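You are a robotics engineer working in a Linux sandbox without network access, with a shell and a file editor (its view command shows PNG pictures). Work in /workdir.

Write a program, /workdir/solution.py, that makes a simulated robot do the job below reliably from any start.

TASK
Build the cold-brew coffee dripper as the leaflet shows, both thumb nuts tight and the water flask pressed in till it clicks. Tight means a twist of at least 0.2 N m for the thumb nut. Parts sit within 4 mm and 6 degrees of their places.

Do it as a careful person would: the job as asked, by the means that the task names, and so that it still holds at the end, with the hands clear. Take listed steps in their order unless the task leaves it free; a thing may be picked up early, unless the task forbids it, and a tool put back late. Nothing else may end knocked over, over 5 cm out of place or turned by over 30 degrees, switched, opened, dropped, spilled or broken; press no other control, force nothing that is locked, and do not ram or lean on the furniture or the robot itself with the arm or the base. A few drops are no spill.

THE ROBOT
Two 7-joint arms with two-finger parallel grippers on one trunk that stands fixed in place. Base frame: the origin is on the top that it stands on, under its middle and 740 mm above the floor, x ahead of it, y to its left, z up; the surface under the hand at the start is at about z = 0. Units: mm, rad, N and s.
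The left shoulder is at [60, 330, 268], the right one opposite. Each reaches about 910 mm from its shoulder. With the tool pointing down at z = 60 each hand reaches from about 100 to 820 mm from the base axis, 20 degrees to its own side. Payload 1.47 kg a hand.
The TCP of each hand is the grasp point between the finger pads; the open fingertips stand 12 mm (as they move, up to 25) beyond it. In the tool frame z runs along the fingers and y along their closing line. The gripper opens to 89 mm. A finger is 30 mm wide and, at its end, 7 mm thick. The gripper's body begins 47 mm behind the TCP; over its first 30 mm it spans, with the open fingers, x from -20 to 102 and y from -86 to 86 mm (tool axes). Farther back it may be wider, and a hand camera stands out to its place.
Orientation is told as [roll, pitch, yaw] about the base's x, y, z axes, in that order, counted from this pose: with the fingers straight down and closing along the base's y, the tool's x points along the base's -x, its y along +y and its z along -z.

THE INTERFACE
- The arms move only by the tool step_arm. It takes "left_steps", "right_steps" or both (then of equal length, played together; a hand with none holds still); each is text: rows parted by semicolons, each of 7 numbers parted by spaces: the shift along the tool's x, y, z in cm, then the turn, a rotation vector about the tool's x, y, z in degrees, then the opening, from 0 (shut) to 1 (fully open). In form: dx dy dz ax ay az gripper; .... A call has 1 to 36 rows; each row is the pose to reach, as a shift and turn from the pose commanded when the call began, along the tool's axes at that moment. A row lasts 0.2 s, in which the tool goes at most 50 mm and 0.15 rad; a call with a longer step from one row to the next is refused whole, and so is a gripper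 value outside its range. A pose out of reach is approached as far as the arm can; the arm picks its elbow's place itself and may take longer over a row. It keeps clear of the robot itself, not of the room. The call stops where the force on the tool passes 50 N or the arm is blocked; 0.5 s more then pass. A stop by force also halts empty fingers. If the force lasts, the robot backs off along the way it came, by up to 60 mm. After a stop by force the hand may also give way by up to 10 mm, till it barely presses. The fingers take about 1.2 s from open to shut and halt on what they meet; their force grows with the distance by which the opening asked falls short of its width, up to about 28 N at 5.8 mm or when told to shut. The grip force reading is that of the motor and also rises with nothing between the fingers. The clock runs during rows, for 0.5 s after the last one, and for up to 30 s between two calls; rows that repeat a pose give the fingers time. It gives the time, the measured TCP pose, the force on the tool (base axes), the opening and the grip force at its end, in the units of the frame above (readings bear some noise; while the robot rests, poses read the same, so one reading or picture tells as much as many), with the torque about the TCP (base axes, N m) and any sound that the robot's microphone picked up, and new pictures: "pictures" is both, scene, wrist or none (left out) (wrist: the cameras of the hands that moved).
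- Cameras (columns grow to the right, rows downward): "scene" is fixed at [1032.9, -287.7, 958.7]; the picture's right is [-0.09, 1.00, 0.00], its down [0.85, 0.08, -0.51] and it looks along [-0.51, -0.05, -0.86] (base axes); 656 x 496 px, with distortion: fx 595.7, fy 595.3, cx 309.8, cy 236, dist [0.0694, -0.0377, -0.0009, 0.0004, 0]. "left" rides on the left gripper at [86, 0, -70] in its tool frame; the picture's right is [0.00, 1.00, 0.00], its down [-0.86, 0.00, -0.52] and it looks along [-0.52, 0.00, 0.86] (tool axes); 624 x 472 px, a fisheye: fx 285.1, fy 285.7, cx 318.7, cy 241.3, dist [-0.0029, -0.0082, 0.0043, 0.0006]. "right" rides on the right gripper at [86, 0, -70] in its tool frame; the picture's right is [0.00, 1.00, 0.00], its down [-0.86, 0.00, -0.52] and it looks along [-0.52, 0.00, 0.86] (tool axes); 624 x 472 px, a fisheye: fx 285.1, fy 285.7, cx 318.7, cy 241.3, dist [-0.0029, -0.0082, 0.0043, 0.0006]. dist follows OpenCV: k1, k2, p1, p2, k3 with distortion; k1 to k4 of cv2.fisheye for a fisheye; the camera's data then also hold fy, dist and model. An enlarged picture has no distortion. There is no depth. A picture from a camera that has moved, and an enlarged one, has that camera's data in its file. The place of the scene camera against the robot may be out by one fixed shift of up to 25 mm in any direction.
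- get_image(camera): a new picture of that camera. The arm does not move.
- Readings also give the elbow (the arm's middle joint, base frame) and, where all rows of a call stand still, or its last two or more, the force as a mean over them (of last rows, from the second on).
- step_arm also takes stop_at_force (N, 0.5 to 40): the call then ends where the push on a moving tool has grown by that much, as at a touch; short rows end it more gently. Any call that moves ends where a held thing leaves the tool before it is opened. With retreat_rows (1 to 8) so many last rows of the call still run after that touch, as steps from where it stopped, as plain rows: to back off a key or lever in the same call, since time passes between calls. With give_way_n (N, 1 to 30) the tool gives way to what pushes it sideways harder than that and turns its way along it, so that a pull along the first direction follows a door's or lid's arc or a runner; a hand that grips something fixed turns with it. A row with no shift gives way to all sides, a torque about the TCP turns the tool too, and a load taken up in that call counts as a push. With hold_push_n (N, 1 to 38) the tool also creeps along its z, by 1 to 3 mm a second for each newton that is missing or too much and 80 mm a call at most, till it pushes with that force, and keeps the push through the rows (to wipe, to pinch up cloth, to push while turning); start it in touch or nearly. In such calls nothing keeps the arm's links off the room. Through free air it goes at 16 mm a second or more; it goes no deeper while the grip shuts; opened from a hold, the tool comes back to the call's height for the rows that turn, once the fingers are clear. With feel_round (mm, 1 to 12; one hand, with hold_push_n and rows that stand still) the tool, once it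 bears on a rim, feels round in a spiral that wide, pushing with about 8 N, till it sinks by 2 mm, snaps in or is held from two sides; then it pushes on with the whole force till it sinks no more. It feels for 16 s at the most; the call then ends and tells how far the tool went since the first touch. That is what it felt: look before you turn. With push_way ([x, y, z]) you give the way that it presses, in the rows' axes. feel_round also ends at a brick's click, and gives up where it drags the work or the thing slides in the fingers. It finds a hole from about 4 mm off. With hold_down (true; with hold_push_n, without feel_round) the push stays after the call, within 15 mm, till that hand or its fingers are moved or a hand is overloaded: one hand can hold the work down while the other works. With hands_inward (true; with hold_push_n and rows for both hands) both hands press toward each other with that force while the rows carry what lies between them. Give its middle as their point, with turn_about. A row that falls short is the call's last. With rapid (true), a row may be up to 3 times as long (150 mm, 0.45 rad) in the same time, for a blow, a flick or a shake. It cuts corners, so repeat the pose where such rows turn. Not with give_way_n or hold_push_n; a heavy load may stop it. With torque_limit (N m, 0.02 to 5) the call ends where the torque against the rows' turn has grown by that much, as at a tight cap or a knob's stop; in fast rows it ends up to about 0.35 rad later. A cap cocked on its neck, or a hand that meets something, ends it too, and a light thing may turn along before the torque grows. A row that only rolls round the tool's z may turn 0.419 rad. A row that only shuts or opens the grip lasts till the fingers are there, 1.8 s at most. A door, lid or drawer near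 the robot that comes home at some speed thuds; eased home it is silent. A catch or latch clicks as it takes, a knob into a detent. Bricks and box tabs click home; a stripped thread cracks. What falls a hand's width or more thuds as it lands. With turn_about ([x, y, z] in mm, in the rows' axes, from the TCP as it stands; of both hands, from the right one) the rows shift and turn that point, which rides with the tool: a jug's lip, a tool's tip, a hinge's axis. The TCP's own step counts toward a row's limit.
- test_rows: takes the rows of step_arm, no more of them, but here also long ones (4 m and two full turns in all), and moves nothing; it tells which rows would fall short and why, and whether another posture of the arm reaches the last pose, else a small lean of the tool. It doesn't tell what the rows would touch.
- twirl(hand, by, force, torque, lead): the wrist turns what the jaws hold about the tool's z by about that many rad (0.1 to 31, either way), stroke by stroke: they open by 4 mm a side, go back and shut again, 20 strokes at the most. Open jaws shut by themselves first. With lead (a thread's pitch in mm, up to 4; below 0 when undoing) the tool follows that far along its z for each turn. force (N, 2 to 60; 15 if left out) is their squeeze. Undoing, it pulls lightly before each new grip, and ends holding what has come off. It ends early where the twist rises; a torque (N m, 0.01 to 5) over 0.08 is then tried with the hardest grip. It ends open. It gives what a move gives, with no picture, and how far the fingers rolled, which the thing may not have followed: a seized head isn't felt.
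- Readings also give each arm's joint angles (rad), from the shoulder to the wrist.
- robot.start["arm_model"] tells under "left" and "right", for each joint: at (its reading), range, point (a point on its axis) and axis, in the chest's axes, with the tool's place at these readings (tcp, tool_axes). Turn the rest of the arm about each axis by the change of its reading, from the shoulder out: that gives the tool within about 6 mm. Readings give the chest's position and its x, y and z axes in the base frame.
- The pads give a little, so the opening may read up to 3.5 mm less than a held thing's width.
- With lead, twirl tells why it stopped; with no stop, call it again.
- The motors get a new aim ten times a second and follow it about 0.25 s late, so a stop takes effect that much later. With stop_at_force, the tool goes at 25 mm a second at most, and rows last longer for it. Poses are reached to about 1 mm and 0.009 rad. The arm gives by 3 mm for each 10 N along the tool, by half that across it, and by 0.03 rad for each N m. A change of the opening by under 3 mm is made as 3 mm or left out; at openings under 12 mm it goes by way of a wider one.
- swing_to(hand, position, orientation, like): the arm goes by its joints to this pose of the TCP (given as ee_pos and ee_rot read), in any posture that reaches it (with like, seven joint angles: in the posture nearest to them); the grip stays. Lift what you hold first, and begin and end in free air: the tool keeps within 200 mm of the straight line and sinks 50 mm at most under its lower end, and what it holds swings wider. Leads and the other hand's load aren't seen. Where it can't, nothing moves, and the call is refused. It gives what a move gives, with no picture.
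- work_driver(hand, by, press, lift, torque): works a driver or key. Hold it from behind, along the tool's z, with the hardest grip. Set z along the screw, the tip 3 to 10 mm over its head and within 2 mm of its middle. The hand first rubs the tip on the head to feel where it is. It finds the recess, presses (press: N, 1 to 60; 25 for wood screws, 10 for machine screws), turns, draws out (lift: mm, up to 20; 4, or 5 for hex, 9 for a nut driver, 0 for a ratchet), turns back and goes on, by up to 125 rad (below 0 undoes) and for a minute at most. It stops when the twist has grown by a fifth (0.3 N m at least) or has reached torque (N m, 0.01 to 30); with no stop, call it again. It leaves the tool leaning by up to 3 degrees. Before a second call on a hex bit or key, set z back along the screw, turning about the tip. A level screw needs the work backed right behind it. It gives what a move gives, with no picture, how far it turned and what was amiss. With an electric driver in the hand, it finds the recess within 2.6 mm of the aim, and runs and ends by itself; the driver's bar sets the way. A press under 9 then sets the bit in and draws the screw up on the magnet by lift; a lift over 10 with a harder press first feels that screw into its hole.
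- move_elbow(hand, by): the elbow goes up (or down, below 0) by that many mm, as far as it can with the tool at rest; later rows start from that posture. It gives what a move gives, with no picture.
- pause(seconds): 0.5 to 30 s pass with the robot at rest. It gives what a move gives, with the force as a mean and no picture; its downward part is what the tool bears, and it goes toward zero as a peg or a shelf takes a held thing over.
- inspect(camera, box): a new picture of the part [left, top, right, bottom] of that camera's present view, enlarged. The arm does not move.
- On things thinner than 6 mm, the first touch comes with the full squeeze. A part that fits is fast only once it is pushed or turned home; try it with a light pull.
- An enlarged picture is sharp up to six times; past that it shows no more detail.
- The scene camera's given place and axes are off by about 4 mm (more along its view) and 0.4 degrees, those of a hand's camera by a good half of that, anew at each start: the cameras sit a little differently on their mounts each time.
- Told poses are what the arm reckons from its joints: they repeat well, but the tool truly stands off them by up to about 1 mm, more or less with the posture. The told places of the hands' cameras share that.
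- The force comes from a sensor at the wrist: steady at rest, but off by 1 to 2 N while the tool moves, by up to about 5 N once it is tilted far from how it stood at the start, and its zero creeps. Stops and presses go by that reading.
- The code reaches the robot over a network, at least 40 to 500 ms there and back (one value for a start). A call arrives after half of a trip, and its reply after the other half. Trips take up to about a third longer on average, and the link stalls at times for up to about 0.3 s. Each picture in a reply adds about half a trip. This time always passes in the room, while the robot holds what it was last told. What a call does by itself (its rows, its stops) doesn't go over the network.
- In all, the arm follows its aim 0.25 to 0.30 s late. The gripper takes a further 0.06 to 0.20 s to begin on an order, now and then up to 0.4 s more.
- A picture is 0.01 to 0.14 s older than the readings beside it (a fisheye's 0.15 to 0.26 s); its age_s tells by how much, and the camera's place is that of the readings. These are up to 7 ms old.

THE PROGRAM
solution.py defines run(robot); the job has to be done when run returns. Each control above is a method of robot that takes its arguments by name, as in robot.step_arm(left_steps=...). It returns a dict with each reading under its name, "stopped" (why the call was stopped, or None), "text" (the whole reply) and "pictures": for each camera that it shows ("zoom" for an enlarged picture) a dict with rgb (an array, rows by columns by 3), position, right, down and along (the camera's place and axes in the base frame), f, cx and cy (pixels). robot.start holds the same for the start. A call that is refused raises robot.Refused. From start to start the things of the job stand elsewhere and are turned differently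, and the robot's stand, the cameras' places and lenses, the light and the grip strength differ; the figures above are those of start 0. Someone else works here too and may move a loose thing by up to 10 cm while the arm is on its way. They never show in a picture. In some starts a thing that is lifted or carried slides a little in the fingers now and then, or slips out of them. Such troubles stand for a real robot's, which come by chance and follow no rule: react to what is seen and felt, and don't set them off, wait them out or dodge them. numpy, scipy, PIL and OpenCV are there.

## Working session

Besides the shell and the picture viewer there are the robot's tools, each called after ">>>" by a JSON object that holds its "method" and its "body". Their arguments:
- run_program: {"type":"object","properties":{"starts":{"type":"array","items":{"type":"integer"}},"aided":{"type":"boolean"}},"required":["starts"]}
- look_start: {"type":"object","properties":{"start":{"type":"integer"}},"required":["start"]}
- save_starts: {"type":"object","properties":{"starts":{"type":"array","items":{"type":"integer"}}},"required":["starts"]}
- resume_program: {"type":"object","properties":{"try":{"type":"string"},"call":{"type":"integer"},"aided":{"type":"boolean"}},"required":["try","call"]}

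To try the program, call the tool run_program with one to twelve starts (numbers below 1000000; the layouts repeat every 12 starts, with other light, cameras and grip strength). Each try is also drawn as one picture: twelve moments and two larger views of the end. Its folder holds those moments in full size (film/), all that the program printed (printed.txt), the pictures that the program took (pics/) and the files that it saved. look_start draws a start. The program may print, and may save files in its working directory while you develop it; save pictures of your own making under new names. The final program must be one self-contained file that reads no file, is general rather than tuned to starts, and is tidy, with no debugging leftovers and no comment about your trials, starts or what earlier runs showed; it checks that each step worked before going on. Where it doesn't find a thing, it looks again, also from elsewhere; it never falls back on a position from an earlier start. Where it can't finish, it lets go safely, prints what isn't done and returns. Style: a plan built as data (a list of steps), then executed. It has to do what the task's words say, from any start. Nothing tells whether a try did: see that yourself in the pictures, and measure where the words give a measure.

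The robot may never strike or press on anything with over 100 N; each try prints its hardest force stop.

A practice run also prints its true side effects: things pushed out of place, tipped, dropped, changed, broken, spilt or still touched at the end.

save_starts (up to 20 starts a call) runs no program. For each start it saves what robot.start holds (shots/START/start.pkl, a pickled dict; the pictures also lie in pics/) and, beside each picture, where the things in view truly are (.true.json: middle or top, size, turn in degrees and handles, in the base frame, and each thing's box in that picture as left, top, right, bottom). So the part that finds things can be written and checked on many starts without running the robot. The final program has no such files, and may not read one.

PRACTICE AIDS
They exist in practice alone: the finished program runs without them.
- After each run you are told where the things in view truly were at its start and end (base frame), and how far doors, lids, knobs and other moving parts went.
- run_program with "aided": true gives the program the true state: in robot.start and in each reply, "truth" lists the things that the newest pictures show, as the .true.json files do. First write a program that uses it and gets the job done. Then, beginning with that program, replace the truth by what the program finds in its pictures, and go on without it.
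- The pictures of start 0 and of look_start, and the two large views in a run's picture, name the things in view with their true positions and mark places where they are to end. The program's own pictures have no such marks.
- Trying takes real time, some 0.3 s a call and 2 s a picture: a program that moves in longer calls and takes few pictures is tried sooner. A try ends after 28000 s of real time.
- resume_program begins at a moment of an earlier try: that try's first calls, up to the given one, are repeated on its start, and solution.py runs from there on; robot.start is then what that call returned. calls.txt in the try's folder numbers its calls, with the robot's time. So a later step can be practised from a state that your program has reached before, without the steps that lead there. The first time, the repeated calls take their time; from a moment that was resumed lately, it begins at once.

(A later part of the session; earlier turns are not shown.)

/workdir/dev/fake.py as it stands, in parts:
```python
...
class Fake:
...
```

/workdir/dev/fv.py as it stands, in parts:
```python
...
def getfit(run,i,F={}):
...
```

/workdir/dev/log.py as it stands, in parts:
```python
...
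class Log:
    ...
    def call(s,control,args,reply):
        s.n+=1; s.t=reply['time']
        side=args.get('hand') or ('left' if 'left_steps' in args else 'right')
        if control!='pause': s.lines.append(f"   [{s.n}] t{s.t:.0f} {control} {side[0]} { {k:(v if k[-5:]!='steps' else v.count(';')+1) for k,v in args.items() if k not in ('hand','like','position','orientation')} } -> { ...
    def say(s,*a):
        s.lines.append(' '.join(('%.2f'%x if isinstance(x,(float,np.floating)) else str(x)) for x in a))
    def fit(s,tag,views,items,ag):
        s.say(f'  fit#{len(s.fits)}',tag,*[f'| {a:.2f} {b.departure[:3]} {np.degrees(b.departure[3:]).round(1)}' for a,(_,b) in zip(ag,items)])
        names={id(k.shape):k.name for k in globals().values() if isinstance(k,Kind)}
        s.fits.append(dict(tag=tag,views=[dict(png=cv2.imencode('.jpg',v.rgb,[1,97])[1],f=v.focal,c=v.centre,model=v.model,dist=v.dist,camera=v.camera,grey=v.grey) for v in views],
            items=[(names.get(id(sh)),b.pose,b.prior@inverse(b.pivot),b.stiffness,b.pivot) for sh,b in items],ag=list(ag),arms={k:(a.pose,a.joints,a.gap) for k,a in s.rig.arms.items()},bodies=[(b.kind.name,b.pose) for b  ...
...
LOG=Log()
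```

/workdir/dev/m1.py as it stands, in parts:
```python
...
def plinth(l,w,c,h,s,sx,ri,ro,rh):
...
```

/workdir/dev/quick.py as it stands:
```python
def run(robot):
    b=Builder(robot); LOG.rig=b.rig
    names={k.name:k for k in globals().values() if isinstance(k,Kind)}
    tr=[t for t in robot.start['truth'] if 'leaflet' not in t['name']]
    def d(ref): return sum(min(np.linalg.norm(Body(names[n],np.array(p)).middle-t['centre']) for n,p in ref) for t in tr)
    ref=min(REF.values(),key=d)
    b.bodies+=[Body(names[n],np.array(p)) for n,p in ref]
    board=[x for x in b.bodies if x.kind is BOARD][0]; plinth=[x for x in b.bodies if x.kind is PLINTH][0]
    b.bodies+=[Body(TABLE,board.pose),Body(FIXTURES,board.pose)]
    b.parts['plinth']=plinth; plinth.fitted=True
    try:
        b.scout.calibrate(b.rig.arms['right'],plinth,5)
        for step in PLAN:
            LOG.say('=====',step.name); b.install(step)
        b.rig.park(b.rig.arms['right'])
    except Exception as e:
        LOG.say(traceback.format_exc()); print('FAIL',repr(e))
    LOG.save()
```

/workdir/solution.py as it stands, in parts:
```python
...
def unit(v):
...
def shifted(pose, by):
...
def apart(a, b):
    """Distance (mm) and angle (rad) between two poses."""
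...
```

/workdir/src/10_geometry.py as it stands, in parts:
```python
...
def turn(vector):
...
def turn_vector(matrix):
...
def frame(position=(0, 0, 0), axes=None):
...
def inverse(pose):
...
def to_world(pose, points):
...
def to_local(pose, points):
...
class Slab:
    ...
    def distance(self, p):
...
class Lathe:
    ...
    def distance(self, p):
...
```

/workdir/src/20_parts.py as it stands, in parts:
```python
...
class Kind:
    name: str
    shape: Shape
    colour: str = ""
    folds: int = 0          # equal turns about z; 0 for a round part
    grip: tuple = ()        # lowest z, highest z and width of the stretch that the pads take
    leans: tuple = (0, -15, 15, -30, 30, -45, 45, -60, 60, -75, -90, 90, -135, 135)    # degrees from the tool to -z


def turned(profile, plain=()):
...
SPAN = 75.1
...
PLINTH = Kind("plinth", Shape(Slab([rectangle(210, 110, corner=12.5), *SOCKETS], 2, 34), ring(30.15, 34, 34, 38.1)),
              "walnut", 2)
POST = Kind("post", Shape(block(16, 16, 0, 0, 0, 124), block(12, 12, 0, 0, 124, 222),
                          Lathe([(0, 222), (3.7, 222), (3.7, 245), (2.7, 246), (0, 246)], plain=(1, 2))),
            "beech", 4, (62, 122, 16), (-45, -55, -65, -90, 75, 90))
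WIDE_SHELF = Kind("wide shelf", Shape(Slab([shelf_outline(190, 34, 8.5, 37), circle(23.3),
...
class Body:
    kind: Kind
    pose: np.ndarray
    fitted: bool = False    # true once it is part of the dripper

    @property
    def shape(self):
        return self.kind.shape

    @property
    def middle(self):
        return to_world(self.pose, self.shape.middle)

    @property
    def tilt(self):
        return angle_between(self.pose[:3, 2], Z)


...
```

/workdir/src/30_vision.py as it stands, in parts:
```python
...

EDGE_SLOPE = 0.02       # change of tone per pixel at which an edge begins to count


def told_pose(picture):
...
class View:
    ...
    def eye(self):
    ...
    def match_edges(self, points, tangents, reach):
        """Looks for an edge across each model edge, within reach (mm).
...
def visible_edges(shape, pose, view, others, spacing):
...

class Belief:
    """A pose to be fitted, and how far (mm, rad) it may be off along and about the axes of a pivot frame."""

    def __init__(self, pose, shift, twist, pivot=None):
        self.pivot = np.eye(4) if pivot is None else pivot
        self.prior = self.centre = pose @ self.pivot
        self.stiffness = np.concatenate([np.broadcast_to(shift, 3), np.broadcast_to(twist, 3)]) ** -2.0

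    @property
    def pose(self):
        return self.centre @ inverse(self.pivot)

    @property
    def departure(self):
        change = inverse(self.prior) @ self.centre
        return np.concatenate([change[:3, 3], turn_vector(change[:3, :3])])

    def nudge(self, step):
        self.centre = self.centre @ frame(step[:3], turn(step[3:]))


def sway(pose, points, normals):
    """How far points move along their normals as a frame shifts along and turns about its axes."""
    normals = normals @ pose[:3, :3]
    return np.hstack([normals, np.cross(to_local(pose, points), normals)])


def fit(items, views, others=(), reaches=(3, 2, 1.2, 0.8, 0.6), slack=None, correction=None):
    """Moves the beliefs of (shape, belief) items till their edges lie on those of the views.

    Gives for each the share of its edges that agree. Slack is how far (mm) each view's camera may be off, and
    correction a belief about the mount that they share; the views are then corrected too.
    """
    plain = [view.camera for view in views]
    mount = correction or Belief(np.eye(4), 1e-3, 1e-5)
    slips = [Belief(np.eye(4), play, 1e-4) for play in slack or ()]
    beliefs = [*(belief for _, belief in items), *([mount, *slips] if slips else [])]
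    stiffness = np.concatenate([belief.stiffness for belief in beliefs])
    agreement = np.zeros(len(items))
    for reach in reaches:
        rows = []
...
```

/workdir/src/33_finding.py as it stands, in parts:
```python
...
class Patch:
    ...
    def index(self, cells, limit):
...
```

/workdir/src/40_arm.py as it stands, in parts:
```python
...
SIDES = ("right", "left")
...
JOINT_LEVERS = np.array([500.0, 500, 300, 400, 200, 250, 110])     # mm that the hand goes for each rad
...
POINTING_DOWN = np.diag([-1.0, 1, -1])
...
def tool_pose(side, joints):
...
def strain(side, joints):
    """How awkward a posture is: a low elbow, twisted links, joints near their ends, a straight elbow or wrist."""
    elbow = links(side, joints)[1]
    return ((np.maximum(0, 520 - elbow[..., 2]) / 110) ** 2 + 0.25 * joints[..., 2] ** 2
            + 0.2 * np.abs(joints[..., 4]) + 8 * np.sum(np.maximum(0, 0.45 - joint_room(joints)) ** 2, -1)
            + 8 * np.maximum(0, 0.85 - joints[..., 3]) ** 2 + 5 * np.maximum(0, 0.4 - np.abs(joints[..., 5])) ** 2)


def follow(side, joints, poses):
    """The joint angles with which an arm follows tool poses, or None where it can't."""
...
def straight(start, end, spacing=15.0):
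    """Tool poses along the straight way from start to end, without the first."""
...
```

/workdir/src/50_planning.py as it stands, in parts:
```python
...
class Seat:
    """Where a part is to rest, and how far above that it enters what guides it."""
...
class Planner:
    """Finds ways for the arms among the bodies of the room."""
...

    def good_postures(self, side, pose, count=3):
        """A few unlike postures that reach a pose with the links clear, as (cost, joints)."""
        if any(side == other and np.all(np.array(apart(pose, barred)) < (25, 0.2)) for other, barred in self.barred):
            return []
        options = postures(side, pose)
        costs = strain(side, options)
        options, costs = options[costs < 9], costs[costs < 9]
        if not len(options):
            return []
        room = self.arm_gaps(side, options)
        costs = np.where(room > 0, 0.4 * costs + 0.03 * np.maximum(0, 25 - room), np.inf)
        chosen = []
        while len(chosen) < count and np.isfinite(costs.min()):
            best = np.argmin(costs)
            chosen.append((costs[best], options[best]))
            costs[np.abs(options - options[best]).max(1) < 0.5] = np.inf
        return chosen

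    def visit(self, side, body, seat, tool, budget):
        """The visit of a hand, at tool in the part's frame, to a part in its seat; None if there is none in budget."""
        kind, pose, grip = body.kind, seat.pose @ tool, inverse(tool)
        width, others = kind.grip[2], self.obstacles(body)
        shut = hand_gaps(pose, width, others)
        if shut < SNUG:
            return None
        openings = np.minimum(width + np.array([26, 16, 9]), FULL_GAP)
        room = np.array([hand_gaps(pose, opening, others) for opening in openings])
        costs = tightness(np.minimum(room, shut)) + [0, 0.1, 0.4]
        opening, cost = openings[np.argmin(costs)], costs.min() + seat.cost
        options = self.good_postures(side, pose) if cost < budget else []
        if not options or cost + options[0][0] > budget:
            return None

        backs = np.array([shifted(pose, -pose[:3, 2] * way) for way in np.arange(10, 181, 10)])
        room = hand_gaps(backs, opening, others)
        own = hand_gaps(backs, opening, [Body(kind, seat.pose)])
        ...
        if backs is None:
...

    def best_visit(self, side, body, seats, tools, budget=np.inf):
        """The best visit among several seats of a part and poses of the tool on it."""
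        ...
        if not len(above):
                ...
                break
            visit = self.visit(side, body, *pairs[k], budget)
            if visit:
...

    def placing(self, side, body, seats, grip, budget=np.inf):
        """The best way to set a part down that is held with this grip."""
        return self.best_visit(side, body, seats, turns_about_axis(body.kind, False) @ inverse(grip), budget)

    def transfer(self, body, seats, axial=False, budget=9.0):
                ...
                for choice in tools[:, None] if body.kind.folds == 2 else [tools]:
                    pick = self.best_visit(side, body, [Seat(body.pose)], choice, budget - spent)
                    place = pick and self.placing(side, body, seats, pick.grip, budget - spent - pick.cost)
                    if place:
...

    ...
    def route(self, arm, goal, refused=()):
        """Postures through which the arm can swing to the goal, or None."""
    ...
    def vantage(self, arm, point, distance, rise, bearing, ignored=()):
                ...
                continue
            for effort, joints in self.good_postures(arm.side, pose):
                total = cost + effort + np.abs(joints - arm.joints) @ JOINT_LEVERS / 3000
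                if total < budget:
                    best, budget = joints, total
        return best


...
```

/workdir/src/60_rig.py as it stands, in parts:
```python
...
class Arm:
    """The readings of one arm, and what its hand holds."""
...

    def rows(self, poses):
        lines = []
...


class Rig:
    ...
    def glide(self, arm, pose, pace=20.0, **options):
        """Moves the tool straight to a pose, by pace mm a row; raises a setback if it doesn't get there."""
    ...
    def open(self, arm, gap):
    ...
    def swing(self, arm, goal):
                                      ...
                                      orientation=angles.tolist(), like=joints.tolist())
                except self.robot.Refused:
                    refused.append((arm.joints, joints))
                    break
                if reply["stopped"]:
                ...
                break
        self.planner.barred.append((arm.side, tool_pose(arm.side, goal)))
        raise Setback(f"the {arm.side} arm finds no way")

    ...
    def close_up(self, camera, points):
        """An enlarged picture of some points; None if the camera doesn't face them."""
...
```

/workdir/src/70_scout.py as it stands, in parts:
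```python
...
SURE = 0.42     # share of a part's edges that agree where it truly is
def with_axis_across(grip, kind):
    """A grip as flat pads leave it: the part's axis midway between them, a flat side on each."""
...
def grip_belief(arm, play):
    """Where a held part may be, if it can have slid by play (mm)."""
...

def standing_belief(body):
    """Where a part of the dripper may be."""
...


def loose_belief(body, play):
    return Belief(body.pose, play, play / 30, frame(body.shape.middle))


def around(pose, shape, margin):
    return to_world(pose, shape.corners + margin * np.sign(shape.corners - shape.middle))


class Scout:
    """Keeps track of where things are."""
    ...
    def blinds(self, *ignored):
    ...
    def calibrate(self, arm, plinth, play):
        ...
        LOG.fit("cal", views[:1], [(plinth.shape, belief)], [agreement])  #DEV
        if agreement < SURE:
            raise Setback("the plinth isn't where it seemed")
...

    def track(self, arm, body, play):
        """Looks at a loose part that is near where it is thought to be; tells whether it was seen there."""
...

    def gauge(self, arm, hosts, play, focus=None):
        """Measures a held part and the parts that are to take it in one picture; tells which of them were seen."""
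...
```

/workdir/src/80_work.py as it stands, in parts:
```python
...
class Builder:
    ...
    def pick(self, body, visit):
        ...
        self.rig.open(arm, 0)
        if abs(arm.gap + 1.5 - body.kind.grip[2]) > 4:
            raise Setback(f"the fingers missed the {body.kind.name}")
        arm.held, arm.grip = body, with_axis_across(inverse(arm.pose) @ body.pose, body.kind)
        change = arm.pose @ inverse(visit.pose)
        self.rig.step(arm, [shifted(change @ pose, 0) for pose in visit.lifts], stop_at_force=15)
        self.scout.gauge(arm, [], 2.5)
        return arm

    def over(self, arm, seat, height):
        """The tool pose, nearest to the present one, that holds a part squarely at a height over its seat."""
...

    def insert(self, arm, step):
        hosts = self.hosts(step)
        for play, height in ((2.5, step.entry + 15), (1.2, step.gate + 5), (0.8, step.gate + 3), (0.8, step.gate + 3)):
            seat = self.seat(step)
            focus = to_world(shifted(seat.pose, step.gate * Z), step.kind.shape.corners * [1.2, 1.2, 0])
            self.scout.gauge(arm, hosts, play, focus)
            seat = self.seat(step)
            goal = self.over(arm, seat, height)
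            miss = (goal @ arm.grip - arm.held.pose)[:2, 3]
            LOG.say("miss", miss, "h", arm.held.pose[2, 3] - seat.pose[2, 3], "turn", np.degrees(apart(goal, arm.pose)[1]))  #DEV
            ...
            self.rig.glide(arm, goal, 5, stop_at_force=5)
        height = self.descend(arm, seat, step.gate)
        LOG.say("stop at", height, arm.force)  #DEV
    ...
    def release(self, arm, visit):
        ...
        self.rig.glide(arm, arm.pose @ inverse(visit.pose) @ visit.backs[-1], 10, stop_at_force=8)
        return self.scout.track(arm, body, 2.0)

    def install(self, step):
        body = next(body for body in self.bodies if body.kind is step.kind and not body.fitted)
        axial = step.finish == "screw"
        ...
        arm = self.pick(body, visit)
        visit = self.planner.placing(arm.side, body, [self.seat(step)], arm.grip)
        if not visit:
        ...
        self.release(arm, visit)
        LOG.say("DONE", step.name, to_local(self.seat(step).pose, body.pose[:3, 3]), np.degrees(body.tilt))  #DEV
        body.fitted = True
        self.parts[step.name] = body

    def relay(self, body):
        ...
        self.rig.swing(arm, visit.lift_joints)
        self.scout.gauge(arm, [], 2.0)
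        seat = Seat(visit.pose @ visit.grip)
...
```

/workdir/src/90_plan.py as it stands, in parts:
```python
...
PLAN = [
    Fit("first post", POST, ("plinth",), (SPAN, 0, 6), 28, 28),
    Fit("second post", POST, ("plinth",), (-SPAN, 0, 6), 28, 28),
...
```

View /workdir/pics/m.png

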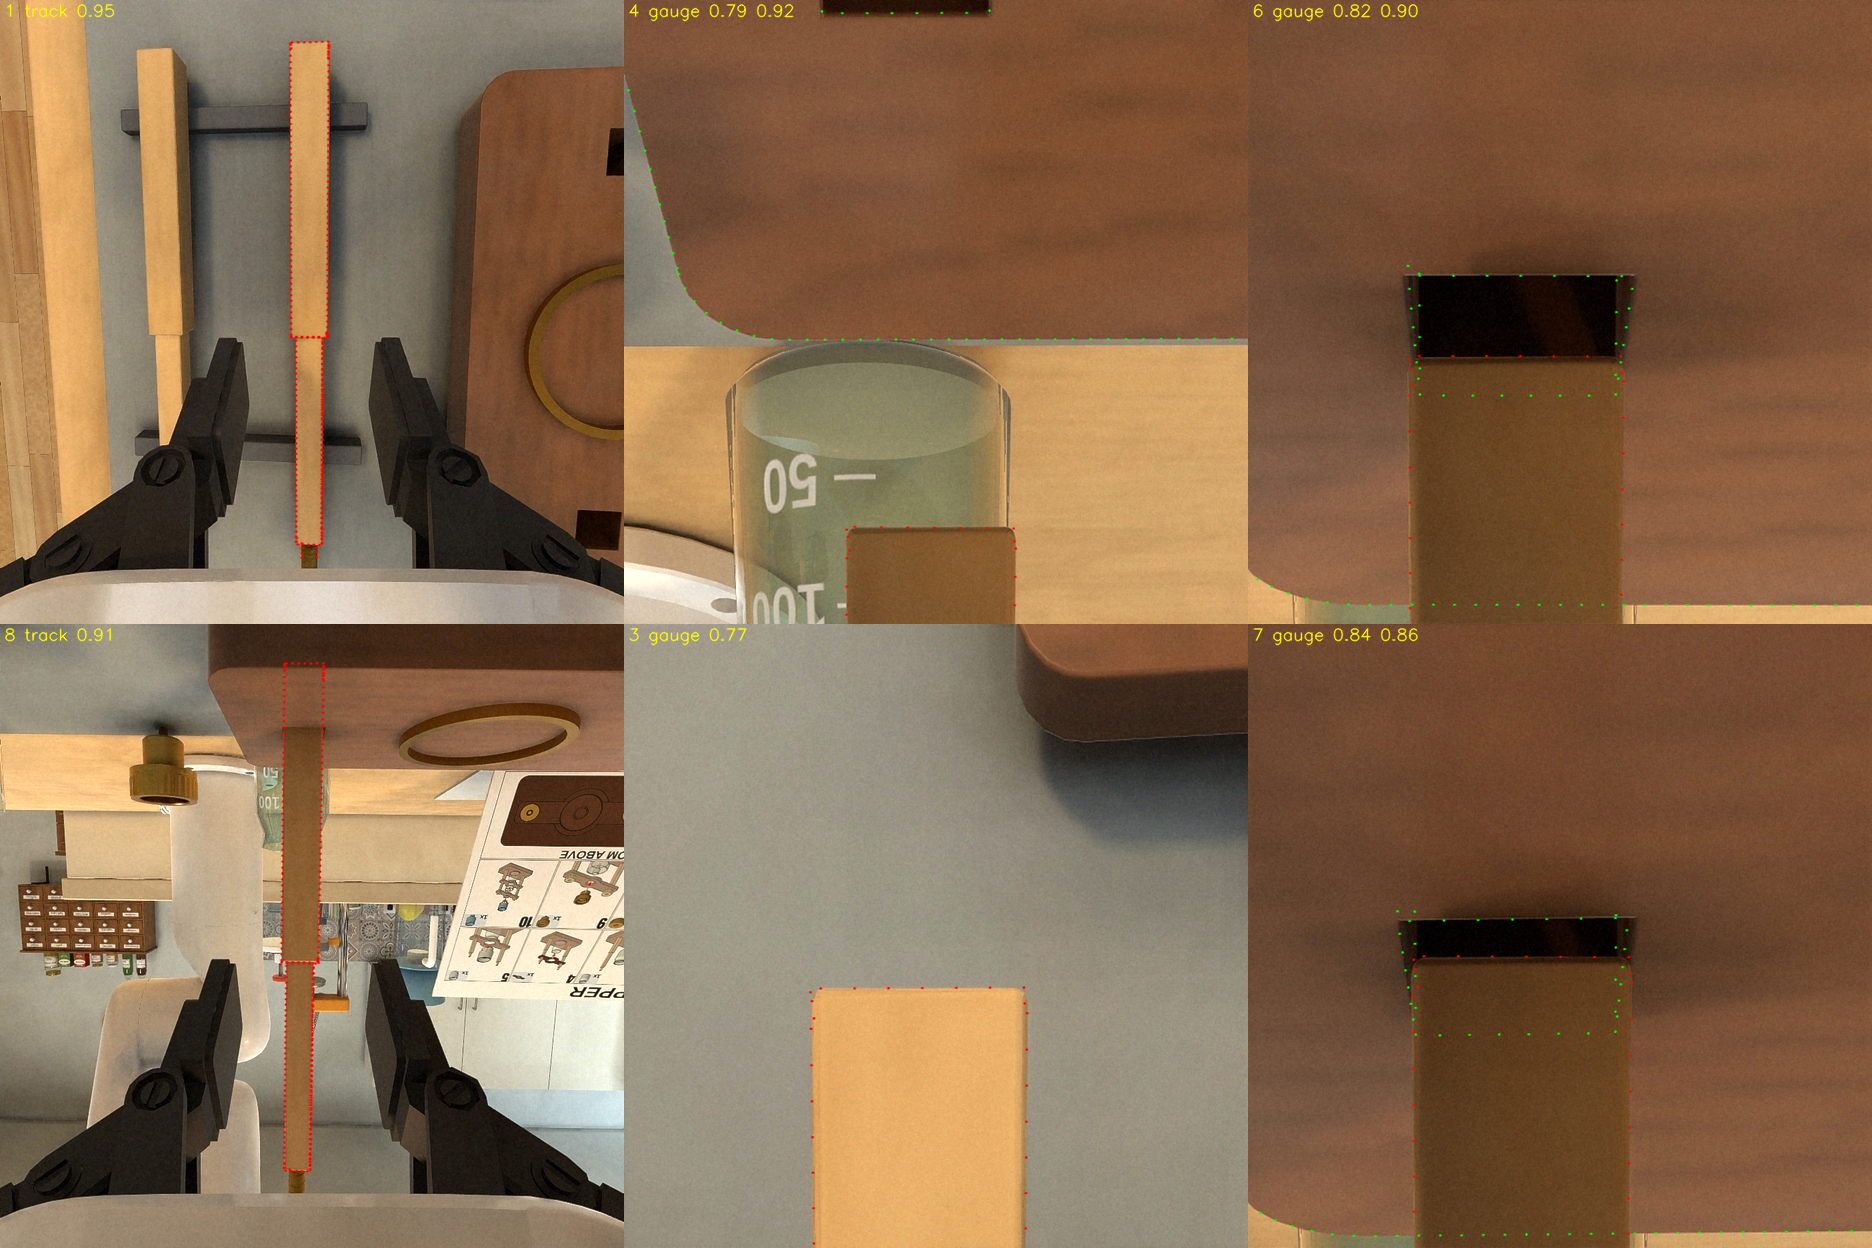

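```bash
cd /workdir; python3 - <<'EOF'
s=open('src/30_vision.py').read()
i=s.index('class Belief:')
s=s[:i]+'''class Belief:
    """A pose to be fitted, and how far (mm, rad) it may be off along and about the axes of a pivot frame.

    A belief may ride on another one, which then stands for a motion of the room.
    """

    def __init__(self, pose, shift, twist, pivot=None, rides_on=None):
        self.pivot, self.rides_on = np.eye(4) if pivot is None else pivot, rides_on
        self.prior = self.centre = pose @ self.pivot
        self.stiffness = np.concatenate([np.broadcast_to(shift, 3), np.broadcast_to(twist, 3)]) ** -2.0

    @property
    def pose(self):
        own = self.centre @ inverse(self.pivot)
        return self.rides_on.pose @ own if self.rides_on else own

    @property
    def departure(self):
        change = inverse(self.prior) @ self.centre
        return np.concatenate([change[:3, 3], turn_vector(change[:3, :3])])

    def nudge(self, step):
        self.centre = self.centre @ frame(step[:3], turn(step[3:]))

    def sway(self, points, normals):
        return sway(self.pose @ self.pivot, points, normals)


def sway(pose, points, normals):
    """How far points move along their normals as a frame shifts along and turns about its axes."""
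    normals = normals @ pose[:3, :3]
    return np.hstack([normals, np.cross(to_local(pose, points), normals)])


def fit(items, views, others=(), reaches=(3, 2, 1.2, 0.8, 0.6), slack=(), correction=None):
    """Moves the beliefs of (shape, belief) items till their edges lie on those of the views.

    Gives for each the share of its edges that agree. Slack is how far (mm) each view's camera may be off, and
    correction a belief about the mount that they share; the views are then corrected too.
    """
    plain = [view.camera for view in views]
    slips = [Belief(np.eye(4), play, 1e-4) for play in slack]
    beliefs = [*(belief for _, belief in items), *(belief.rides_on for _, belief in items), correction, *slips]
    beliefs = [belief for belief in dict.fromkeys(beliefs) if belief]
    stiffness = np.concatenate([*(belief.stiffness for belief in beliefs), np.full(len(items), EDGE_SWELL ** -2)])
    agreement = np.zeros(len(items))
    for reach in reaches:
        rows = []
        for (i, (shape, belief)), (k, view) in itertools.product(enumerate(items), enumerate(views)):
            pose, cover = belief.pose, [*others, *((s, b.pose, 0.5) for s, b in items if b is not belief)]
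            edges, tangents = visible_edges(shape, pose, view, cover, np.clip(shape.reach / 60, 1.2, 5))
            if len(edges) < 8:
                continue
            points = to_world(pose, edges)
            normals, offsets, pixel, distinct = view.match_edges(points, tangents @ pose[:3, :3].T, reach)
            sways = {b: b.sway(points, normals) for b in (belief, belief.rides_on) if b}
            sways.update({b: -sway(view.camera, points, normals) for b in (correction, *slips[k:k + 1])})
            swell = shape.distance(edges + normals @ pose[:3, :3]) - shape.distance(edges - normals @ pose[:3, :3])
            jacobian = np.hstack([*(sways.get(b, np.zeros((len(points), 6))) for b in beliefs),
                                  np.outer(np.clip(swell, -1, 1), np.arange(len(items)) == i)])
            trust = distinct * min(1, 150 / len(points)) / (0.1 ** 2 + (0.7 * pixel) ** 2)
            rows.append((jacobian, offsets, pixel, distinct, trust, np.full(len(points), i)))
        if not rows:
            return np.zeros(len(items))
        jacobian, offsets, pixel, distinct, trust, owner = (np.concatenate(column) for column in zip(*rows))
        pull = stiffness * np.concatenate([*(belief.departure for belief in beliefs), np.zeros(len(items))])
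        step = np.zeros(len(stiffness))
        for k in range(8):
            scale = np.maximum(np.hypot(0.5 * pixel, 0.12), reach / 2 * 0.8 ** k)
            weights = trust / (1 + ((offsets - jacobian @ step) / scale) ** 2) ** 2
            step = np.linalg.solve(jacobian.T @ (jacobian * weights[:, None]) + np.diag(stiffness),
                                   jacobian.T @ (weights * offsets) - pull)
        for belief, part in zip(beliefs, step[:-len(items)].reshape(-1, 6)):
            belief.nudge(part)
        for view, camera, slip in zip(views, plain, slips):
            view.camera = camera @ (correction.pose if correction else np.eye(4)) @ slip.pose
        agreeing = distinct * (np.abs(offsets - jacobian @ step) < np.hypot(0.8 * pixel, 0.3))
        agreement = np.bincount(owner, agreeing, len(items)) / (np.bincount(owner, minlength=len(items)) + 5)
    return agreement


'''
s=s.replace('''EDGE_SLOPE = 0.02       # change of tone per pixel at which an edge begins to count
''','''EDGE_SLOPE = 0.02       # change of tone per pixel at which an edge begins to count
EDGE_SWELL = 0.15       # how far (mm) all of a part's outline may seem moved outwards or inwards
''')
open('src/30_vision.py','w').write(s)
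s=open('src/60_rig.py').read()
s=s.replace('''                except self.robot.Refused:
''','''                except self.robot.Refused:
                    LOG.say("REFUSED", traceback.format_exc().splitlines()[-1], arm.joints, joints)  #DEV
''')
s=s.replace('''        self.planner.barred.append(''','''        LOG.say("NOWAY", repr(arm.joints), repr(goal))  #DEV
        self.planner.barred.append(''')
open('src/60_rig.py','w').write(s)
EOF
cd dev; cat > t8.py <<'EOF'
from fv import *
def restore(run,i,held=None):
    e,vs=getfit(run,i); s=int(glob.glob(f'/workdir/runs/{run}*')[0].split('start')[1])
    names={k.name:k for k in globals().values() if isinstance(k,Kind)}
    bodies=[Body(names[n],p) for n,p in e['bodies']]
    st=L(f'/workdir/shots/{s%12}/start.pkl'); arms={k:Arm(k,st) for k in SIDES}; pl=Planner(bodies,arms)
    for k,(pose,q,gap) in e['arms'].items():
        a=arms[k]; a.pose,a.joints,a.gap=pose,q,gap
        for b in bodies:
            if b.kind.grip and abs(gap-b.kind.grip[2])<4 and np.linalg.norm(b.middle-pose[:3,3])<60: a.held=b; a.grip=inverse(pose)@b.pose
    return e,vs,bodies,pl,arms
if __name__=='__main__':
    e,vs,bodies,pl,arms=restore('012',11); a=arms['right']
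    P=[b for b in bodies if b.kind is PLINTH][0]
    v=pl.placing('right',a.held,[Seat(P.pose@frame((-SPAN,0,8)),28)],a.grip)
    print(a.joints,v.lift_joints,v.pose,v.cost)
    t=time.time(); r=pl.route(a,v.lift_joints); print(r,time.time()-t,[tool_pose('right',q)[:3,3] for q in r])
EOF
python3 t8.py
```

```text
[ 0.456  0.545  0.274  1.812  2.379 -0.85  -1.131] [-0.421  0.466  0.115  1.711  0.431  2.002  0.448] [[   0.299   -0.702   -0.646  420.881]
 [  -0.298   -0.712    0.636 -332.909]
 [  -0.907    0.002   -0.422  129.598]
 [   0.       0.       0.       1.   ]] 0.1409173704776835
[array([ 0.018,  0.325,  0.194,  1.761,  1.405,  0.504, -0.342]), array([-0.421,  0.466,  0.115,  1.711,  0.431,  2.002,  0.448])] 0.022852659225463867 [array([ 730.878, -141.515,  301.974]), array([ 420.881, -332.909,  209.598])]
```

```bash
cd /workdir; python3 - <<'EOF'
s=open('src/50_planning.py').read()
s=s.replace('''    def good_postures(self, side, pose, count=3):
        """A few unlike postures that reach a pose with the links clear, as (cost, joints)."""''','''    def good_postures(self, side, pose, near, count=3):
        """A few unlike postures that reach a pose with the links clear, as (cost, joints); near is the one before."""''')
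s=s.replace("costs = np.where(room > 0, 0.4 * costs + 0.03 * np.maximum(0, 25 - room), np.inf)",
"costs = 0.4 * costs + 0.03 * np.maximum(0, 25 - room) + np.abs(options - near) @ JOINT_LEVERS / 3500\n        costs[room < 0] = np.inf")
s=s.replace("def visit(self, side, body, seat, tool, budget):","def visit(self, side, near, body, seat, tool, budget):")
s=s.replace("self.good_postures(side, pose) if cost","self.good_postures(side, pose, near) if cost")
s=s.replace("def best_visit(self, side, body, seats, tools, budget=np.inf):","def best_visit(self, side, near, body, seats, tools, budget):")
s=s.replace("self.visit(side, body, *pairs[k], budget)","self.visit(side, near, body, *pairs[k], budget)")
s=s.replace("def placing(self, side, body, seats, grip, budget=np.inf):","def placing(self, side, near, body, seats, grip, budget=np.inf):")
s=s.replace("self.best_visit(side, body, seats, turns","self.best_visit(side, near, body, seats, turns")
s=s.replace("self.best_visit(side, body, [Seat(body.pose)], choice, budget - spent)","self.best_visit(side, self.arms[side].joints, body, [Seat(body.pose)], choice,\n                                           budget - spent)")
s=s.replace("self.placing(side, body, seats, pick.grip, budget - spent - pick.cost)","self.placing(side, pick.lift_joints, body, seats, pick.grip,\n                                                  budget - spent - pick.cost)")
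s=s.replace('''            for effort, joints in self.good_postures(arm.side, pose):
                total = cost + effort + np.abs(joints - arm.joints) @ JOINT_LEVERS / 3000
                if total < budget:
                    best, budget = joints, total
''','''            for effort, joints in self.good_postures(arm.side, pose, arm.joints, 1):
                if cost + effort < budget:
                    best, budget = joints, cost + effort
''')
open('src/50_planning.py','w').write(s)
s=open('src/40_arm.py').read()
s=s.replace("+ 0.2 * np.abs(joints[..., 4])","+ 0.25 * joints[..., 4] ** 2")
open('src/40_arm.py','w').write(s)
s=open('src/20_parts.py').read()
s=s.replace("    fitted: bool = False    # true once it is part of the dripper\n","    home: np.ndarray = None     # its pose on the plinth, once it is part of the dripper\n")
open('src/20_parts.py','w').write(s)

s=open('src/70_scout.py').read()
i=s.index('def standing_belief'); j=s.index('def loose_belief')
s=s[:i]+s[j:]
s=s.replace('''def around(pose, shape, margin):
    return to_world(pose, shape.corners + margin * np.sign(shape.corners - shape.middle))
''','''def around(pose, shape, margin):
    """Points that enclose a shape with a margin."""
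    skin = shape.skin(shape.reach / 8)
    return to_world(pose, skin + margin * unit(skin - shape.middle))
''')
i=s.index('    def gauge(')
s=s[:i]+'''    def dripper(self):
        return [body for body in self.bodies if body.home is not None]

    def compare(self, arm, body, belief, play, points):
        """Measures a part and the dripper near it in one picture; tells whether each was seen."""
        view, parts = self.rig.close_up(arm.side, points), self.dripper()
        motion = Belief(np.eye(4), 1.5, 0.004, frame(body.middle))
        beliefs = [Belief(parts[0].pose @ part.home, *part.kind.play, rides_on=motion) for part in parts]
        if belief.rides_on:
            belief.rides_on = motion
        items = [(part.shape, belief) for part, belief in zip([body, *parts], [belief, *beliefs])]
        agreements = fit(items, [view], self.blinds(body, *parts), (2 * play, play, 1.2, 0.8, 0.5))
        LOG.fit("gauge", [view], items, agreements, motion)  #DEV
        if agreements[0] > SURE:
            body.pose = belief.pose
        if agreements[1:].max() > SURE:
            for part, belief in zip(parts, beliefs):
                part.pose = belief.pose
        return agreements[0] > SURE, agreements[1:].max() > SURE

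    def weigh_up(self, arm, play):
        """Measures how a part lies in the hand; tells whether it was seen."""
        body, belief = arm.held, grip_belief(arm, play)
        view = self.rig.close_up(arm.side, around(body.pose, body.shape, 4 * play))
        agreement, = fit([(body.shape, belief)], [view], self.blinds(body), (2 * play, play, 1.2, 0.8, 0.5))
        LOG.fit("held", [view], [(body.shape, belief)], [agreement])  #DEV
        if agreement > SURE:
            arm.hold(body, belief.pose)
        return agreement > SURE

    def gauge(self, arm, gate, play):
        """Measures a held part against the dripper, near the gate that it is to enter."""
        body = arm.held
        points = np.vstack([around(body.pose, body.shape, 4 * play), gate + 35 * np.vstack([np.eye(3), -np.eye(3)])])
        seen = self.compare(arm, body, grip_belief(arm, play), play, points)
        arm.hold(body, body.pose)
        return seen

    def check(self, arm, body):
        """Measures a part that has just been set into the dripper."""
        belief = Belief(body.pose, (1, 1, 2), (0.02, 0.02, 0.03), rides_on=True)
        return self.compare(arm, body, belief, 2.0, around(body.pose, body.shape, 25))


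'''
open('src/70_scout.py','w').write(s)
s=open('src/60_rig.py').read()
s=s.replace('''    def rows(self, poses):''','''    def hold(self, body, pose):
        self.held, self.grip, body.pose = body, inverse(self.pose) @ pose, pose

    def rows(self, poses):''')
open('src/60_rig.py','w').write(s)
s=open('src/20_parts.py').read()
s=s.replace('''# degrees from the tool to -z
''','''# degrees from the tool to -z
    play: tuple = ((0.4, 0.4, 0.3), (0.003, 0.003, 0.004))     # how far (mm, rad) it may stand off its place
''')
s=s.replace('''              "walnut", 2)
''','''              "walnut", 2, play=(1e-3, 1e-5))
''')
s=s.replace("(-45, -55, -65, -90, 75, 90))","(-45, -55, -65, -90, 75, 90), (0.3, (0.004, 0.004, 0.02)))")
open('src/20_parts.py','w').write(s)

s=open('src/80_work.py').read()
s=s.replace('''        arm.held, arm.grip = body, with_axis_across(inverse(arm.pose) @ body.pose, body.kind)
''','''        arm.hold(body, body.pose)
''')
s=s.replace("self.scout.gauge(arm, [], 2.5)","self.scout.weigh_up(arm, 1.5)").replace("self.scout.gauge(arm, [], 2.0)","self.scout.weigh_up(arm, 1.5)")
i=s.index('    def insert('); j=s.index('        height = self.descend')
s=s[:i]+'''    def insert(self, arm, step):
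        for play, height in ((1.5, step.entry + 15), (1.0, step.gate + 5), (0.8, step.gate + 3)):
            self.scout.gauge(arm, self.seat(step).pose[:3, 3] + step.gate * Z, play)
            seat = self.seat(step)
            goal = self.over(arm, seat, height)
            miss = (goal @ arm.grip - arm.held.pose)[:3, 3]
            LOG.say("miss", miss, "h", arm.held.pose[2, 3] - seat.pose[2, 3], "turn", np.degrees(apart(goal, arm.pose)[1]))  #DEV
            self.rig.glide(arm, goal if apart(goal, arm.pose)[1] > 0.012 else shifted(arm.pose, miss), 5, stop_at_force=5)
'''+s[j:]
s=s.replace("        return self.scout.track(arm, body, 2.0)\n","")
s=s.replace("not body.fitted)","body.home is None)")
s=s.replace("self.planner.placing(arm.side, body,","self.planner.placing(arm.side, arm.joints, body,")
s=s.replace('''        LOG.say("DONE"''','''        self.scout.check(arm, body)
        LOG.say("DONE"''')
s=s.replace('''        body.fitted = True
        self.parts[step.name] = body
''','''        seat = self.seat(step).pose
        body.pose = frame(seat[:3, 3] if step.finish != "screw" else seat[:3, 3] - 13 * Z, seat[:3, :3])
        body.home = inverse(self.parts["plinth"].pose) @ body.pose
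        self.parts[step.name] = body
''')
open('src/80_work.py','w').write(s)
s=open('src/90_plan.py').read()
s=s.replace("0, 6), 28, 28)","0, 8), 26, 26)")
open('src/90_plan.py','w').write(s)
s=open('dev/log.py').read()
s=s.replace("def fit(s,tag,views,items,ag):","def fit(s,tag,views,items,ag,motion=None):")
s=s.replace("for a,(_,b) in zip(ag,items)])","for a,(_,b) in list(zip(ag,items))[:1]],*([f'| motion {motion.departure[:3]} {np.degrees(motion.departure[3:]).round(1)}',np.array(ag[1:])] if motion else []))")
s=s.replace("not l.startswith(('left_','right_','time','chest'))]}","not l.startswith(('left','right','time','chest','stopped'))] or ''}").replace("{reply['stopped'] or ''}","{(reply['stopped'] or '').split('; the commanded')[0]}")
open('dev/log.py','w').write(s)
s=open('dev/quick.py').read()
s=s.replace("b.parts['plinth']=plinth; plinth.fitted=True","b.parts['plinth']=plinth; plinth.home=np.eye(4); b.bodies.remove(plinth); b.bodies.insert(0,plinth)")
open('dev/quick.py','w').write(s)
EOF
./build.sh dev/log.py dev/refdata.py dev/quick.py; cd dev; cat > t9.py <<'EOF'
from fake import *
import os; os.chdir('/tmp')
g={}; exec(open('/workdir/solution.py').read().replace('agreement < SURE','False').replace('> SURE','> -1').replace('if abs(arm.gap + 1.5','if 0 and abs(arm.gap + 1.5').replace('        for belief, part in zip(beliefs, step[:-len','        step*=0\n        for belief, part in zip(beliefs, step[:-len'),g)
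g['run'](Fake(int(sys.argv[1]))); print(open('log.txt').read()[-1500:])
EOF
cat >> fake.py <<'EOF'
    def step_arm(s,**k):
        side='left' if 'left_steps' in k else 'right'; row=np.array(k[side+'_steps'].split(';')[-1].split(),float)
        p=frame(s.r[side+'_ee_pos'],Rotation.from_euler('xyz',s.r[side+'_ee_rot']).as_matrix()@POINTING_DOWN); g=p@frame(row[:3]*10,turn(np.radians(row[3:6])))
        q=follow(side,np.array(s.r[side+'_joint angles']),straight(p,g))
        s.r[side+'_ee_pos']=g[:3,3]; s.r[side+'_ee_rot']=Rotation.from_matrix(g[:3,:3]@POINTING_DOWN).as_euler('xyz')
        if q is not None: s.r[side+'_joint angles']=q[-1]
        s.r[side+'_finger_gap']=row[6]*88.9; return s.r
    def twirl(s,**k): return s.r
EOF
time python3 t9.py 0
```

```text
1778 solution.py
. -0.  0.] | motion [0. 0. 0.] [0. 0. 0.] [0.41 0.22 0.27 0.4  0.18 0.28 0.26 0.39 0.   0.   0.18 0.  ]
miss [ -0.   0. -38.] h 60.00 turn 0.00
   [279] t54 step_arm r {'right_steps': 8, 'stop_at_force': 5} -> [ 352.1  -271.14  395.71] F[0.0, 0.0, 0.0] g0.0  
  fit#82 gauge | 0.00 [0. 0. 0.] [-0. -0.  0.] | motion [0. 0. 0.] [0. 0. 0.] [0.41 0.22 0.27 0.4  0.18 0.28 0.26 0.39 0.   0.   0.18 0.  ]
miss [  0.  -0. -10.] h 22.00 turn 0.00
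   [281] t54 step_arm r {'right_steps': 2, 'stop_at_force': 5} -> [ 352.1  -271.14  385.71] F[0.0, 0.0, 0.0] g0.0  
  fit#83 gauge | 0.00 [0. 0. 0.] [ 0.  0. -0.] | motion [0. 0. 0.] [0. 0. 0.] [0.41 0.22 0.27 0.4  0.18 0.28 0.26 0.39 0.   0.   0.18 0.  ]
miss [ 0. -0. -2.] h 12.00 turn 0.00
   [283] t54 step_arm r {'right_steps': 1, 'stop_at_force': 5} -> [ 352.1  -271.14  383.71] F[0.0, 0.0, 0.0] g0.0  
   [284] t54 step_arm r {'right_steps': 16, 'stop_at_force': 5} -> [ 352.1  -271.14  367.71] F[0.0, 0.0, 0.0] g0.0  
stop at -6.00 [0. 0. 0.]
   [285] t54 step_arm r {'right_steps': 1} -> [ 352.1  -271.14  367.71] F[0.0, 0.0, 0.0] g45.99686  
   [286] t54 step_arm r {'right_steps': 7, 'stop_at_force': 8} -> [ 338.68 -278.95  425.66] F[0.0, 0.0, 0.0] g45.99686  
  fit#84 gauge | 0.00 [0. 0. 0.] [-0. -0. -0.] | motion [0. 0. 0.] [0. 0. 0.] [0.41 0.22 0.27 0.4  0.18 0.28 0.26 0.39 0.   0.   0.18 0.  ]
DONE lid [ 0.  0. -6.] 0.00
   [288] t55 swing_to r {} -> [129.99999999999957, -599.9999999999981, 399.99999999999704] F[0.0, 0.0, 0.0] g45.99686  
real	5m1.335s
user	5m12.294s
sys	0m1.128s
```

>>> {"method": "run_program", "body": {"starts": [0], "aided": true}}

```text
start 0: the program ran to its end; ended at 305 s after 181 calls; force stops 0; side effects: tower sieve is still touched; picture: runs/013_start0/film.png
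truly, at the start (base frame, mm): stepped post middle [438.0, -184.0, 27.0], turned 51.0 degrees; stepped post middle [484.0, -138.0, 27.0], turned 51.0 degrees; small carafe middle [196.0, -309.0, 44.0], turned 161.0 degrees; wide shelf middle [509.0, -396.0, 24.0], turned -135.0 degrees; grounds glass middle [225.0, -95.0, 46.0], turned 175.0 degrees; drip sieve middle [378.0, 0.0, 31.0], turned -56.0 degrees; narrow shelf middle [587.0, -474.0, 24.0], turned -135.0 degrees; drip valve middle [170.0, -218.0, 34.0], turned -98.0 degrees; flask lid middle [77.0, -112.0, 26.0], turned 15.0 degrees; thumb nut middle [709.0, -375.0, 19.0], turned -100.0 degrees; thumb nut middle [697.0, -249.0, 8.0], turned 62.0 degrees; water flask middle [200.0, 70.0, 40.0], turned -165.0 degrees; dripper leaflet middle [377.0, -683.0, 133.0], turned 137.0 degrees; dripper plinth middle [354.0, -269.0, 30.0], turned 135.0 degrees; dripper parts board middle [396.0, -226.0, 20.0], turned 135.0 degrees
truly, at the end (base frame, mm): stepped post middle [301.0, -216.0, 142.0], turned -135.0 degrees; stepped post middle [407.0, -322.0, 142.0], turned 135.0 degrees; small carafe middle [355.0, -268.0, 84.0], turned -108.0 degrees; wide shelf middle [354.0, -269.0, 146.0], turned 135.0 degrees; grounds glass middle [355.0, -270.0, 164.0], turned 115.0 degrees; drip sieve middle [378.0, 1.0, 81.0], turned -56.0 degrees; narrow shelf middle [587.0, -474.0, 24.0], turned -135.0 degrees; drip valve middle [170.0, -218.0, 34.0], turned -98.0 degrees; flask lid middle [77.0, -112.0, 26.0], turned 15.0 degrees; thumb nut middle [709.0, -375.0, 19.0], turned -100.0 degrees; thumb nut middle [697.0, -249.0, 8.0], turned 62.0 degrees; water flask middle [196.0, 70.0, 40.0], turned 180.0 degrees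; dripper parts board middle [396.0, -226.0, 20.0], turned 135.0 degrees; dripper plinth middle [354.0, -269.0, 30.0], turned 135.0 degrees
FAIL Setback('no placing')
```

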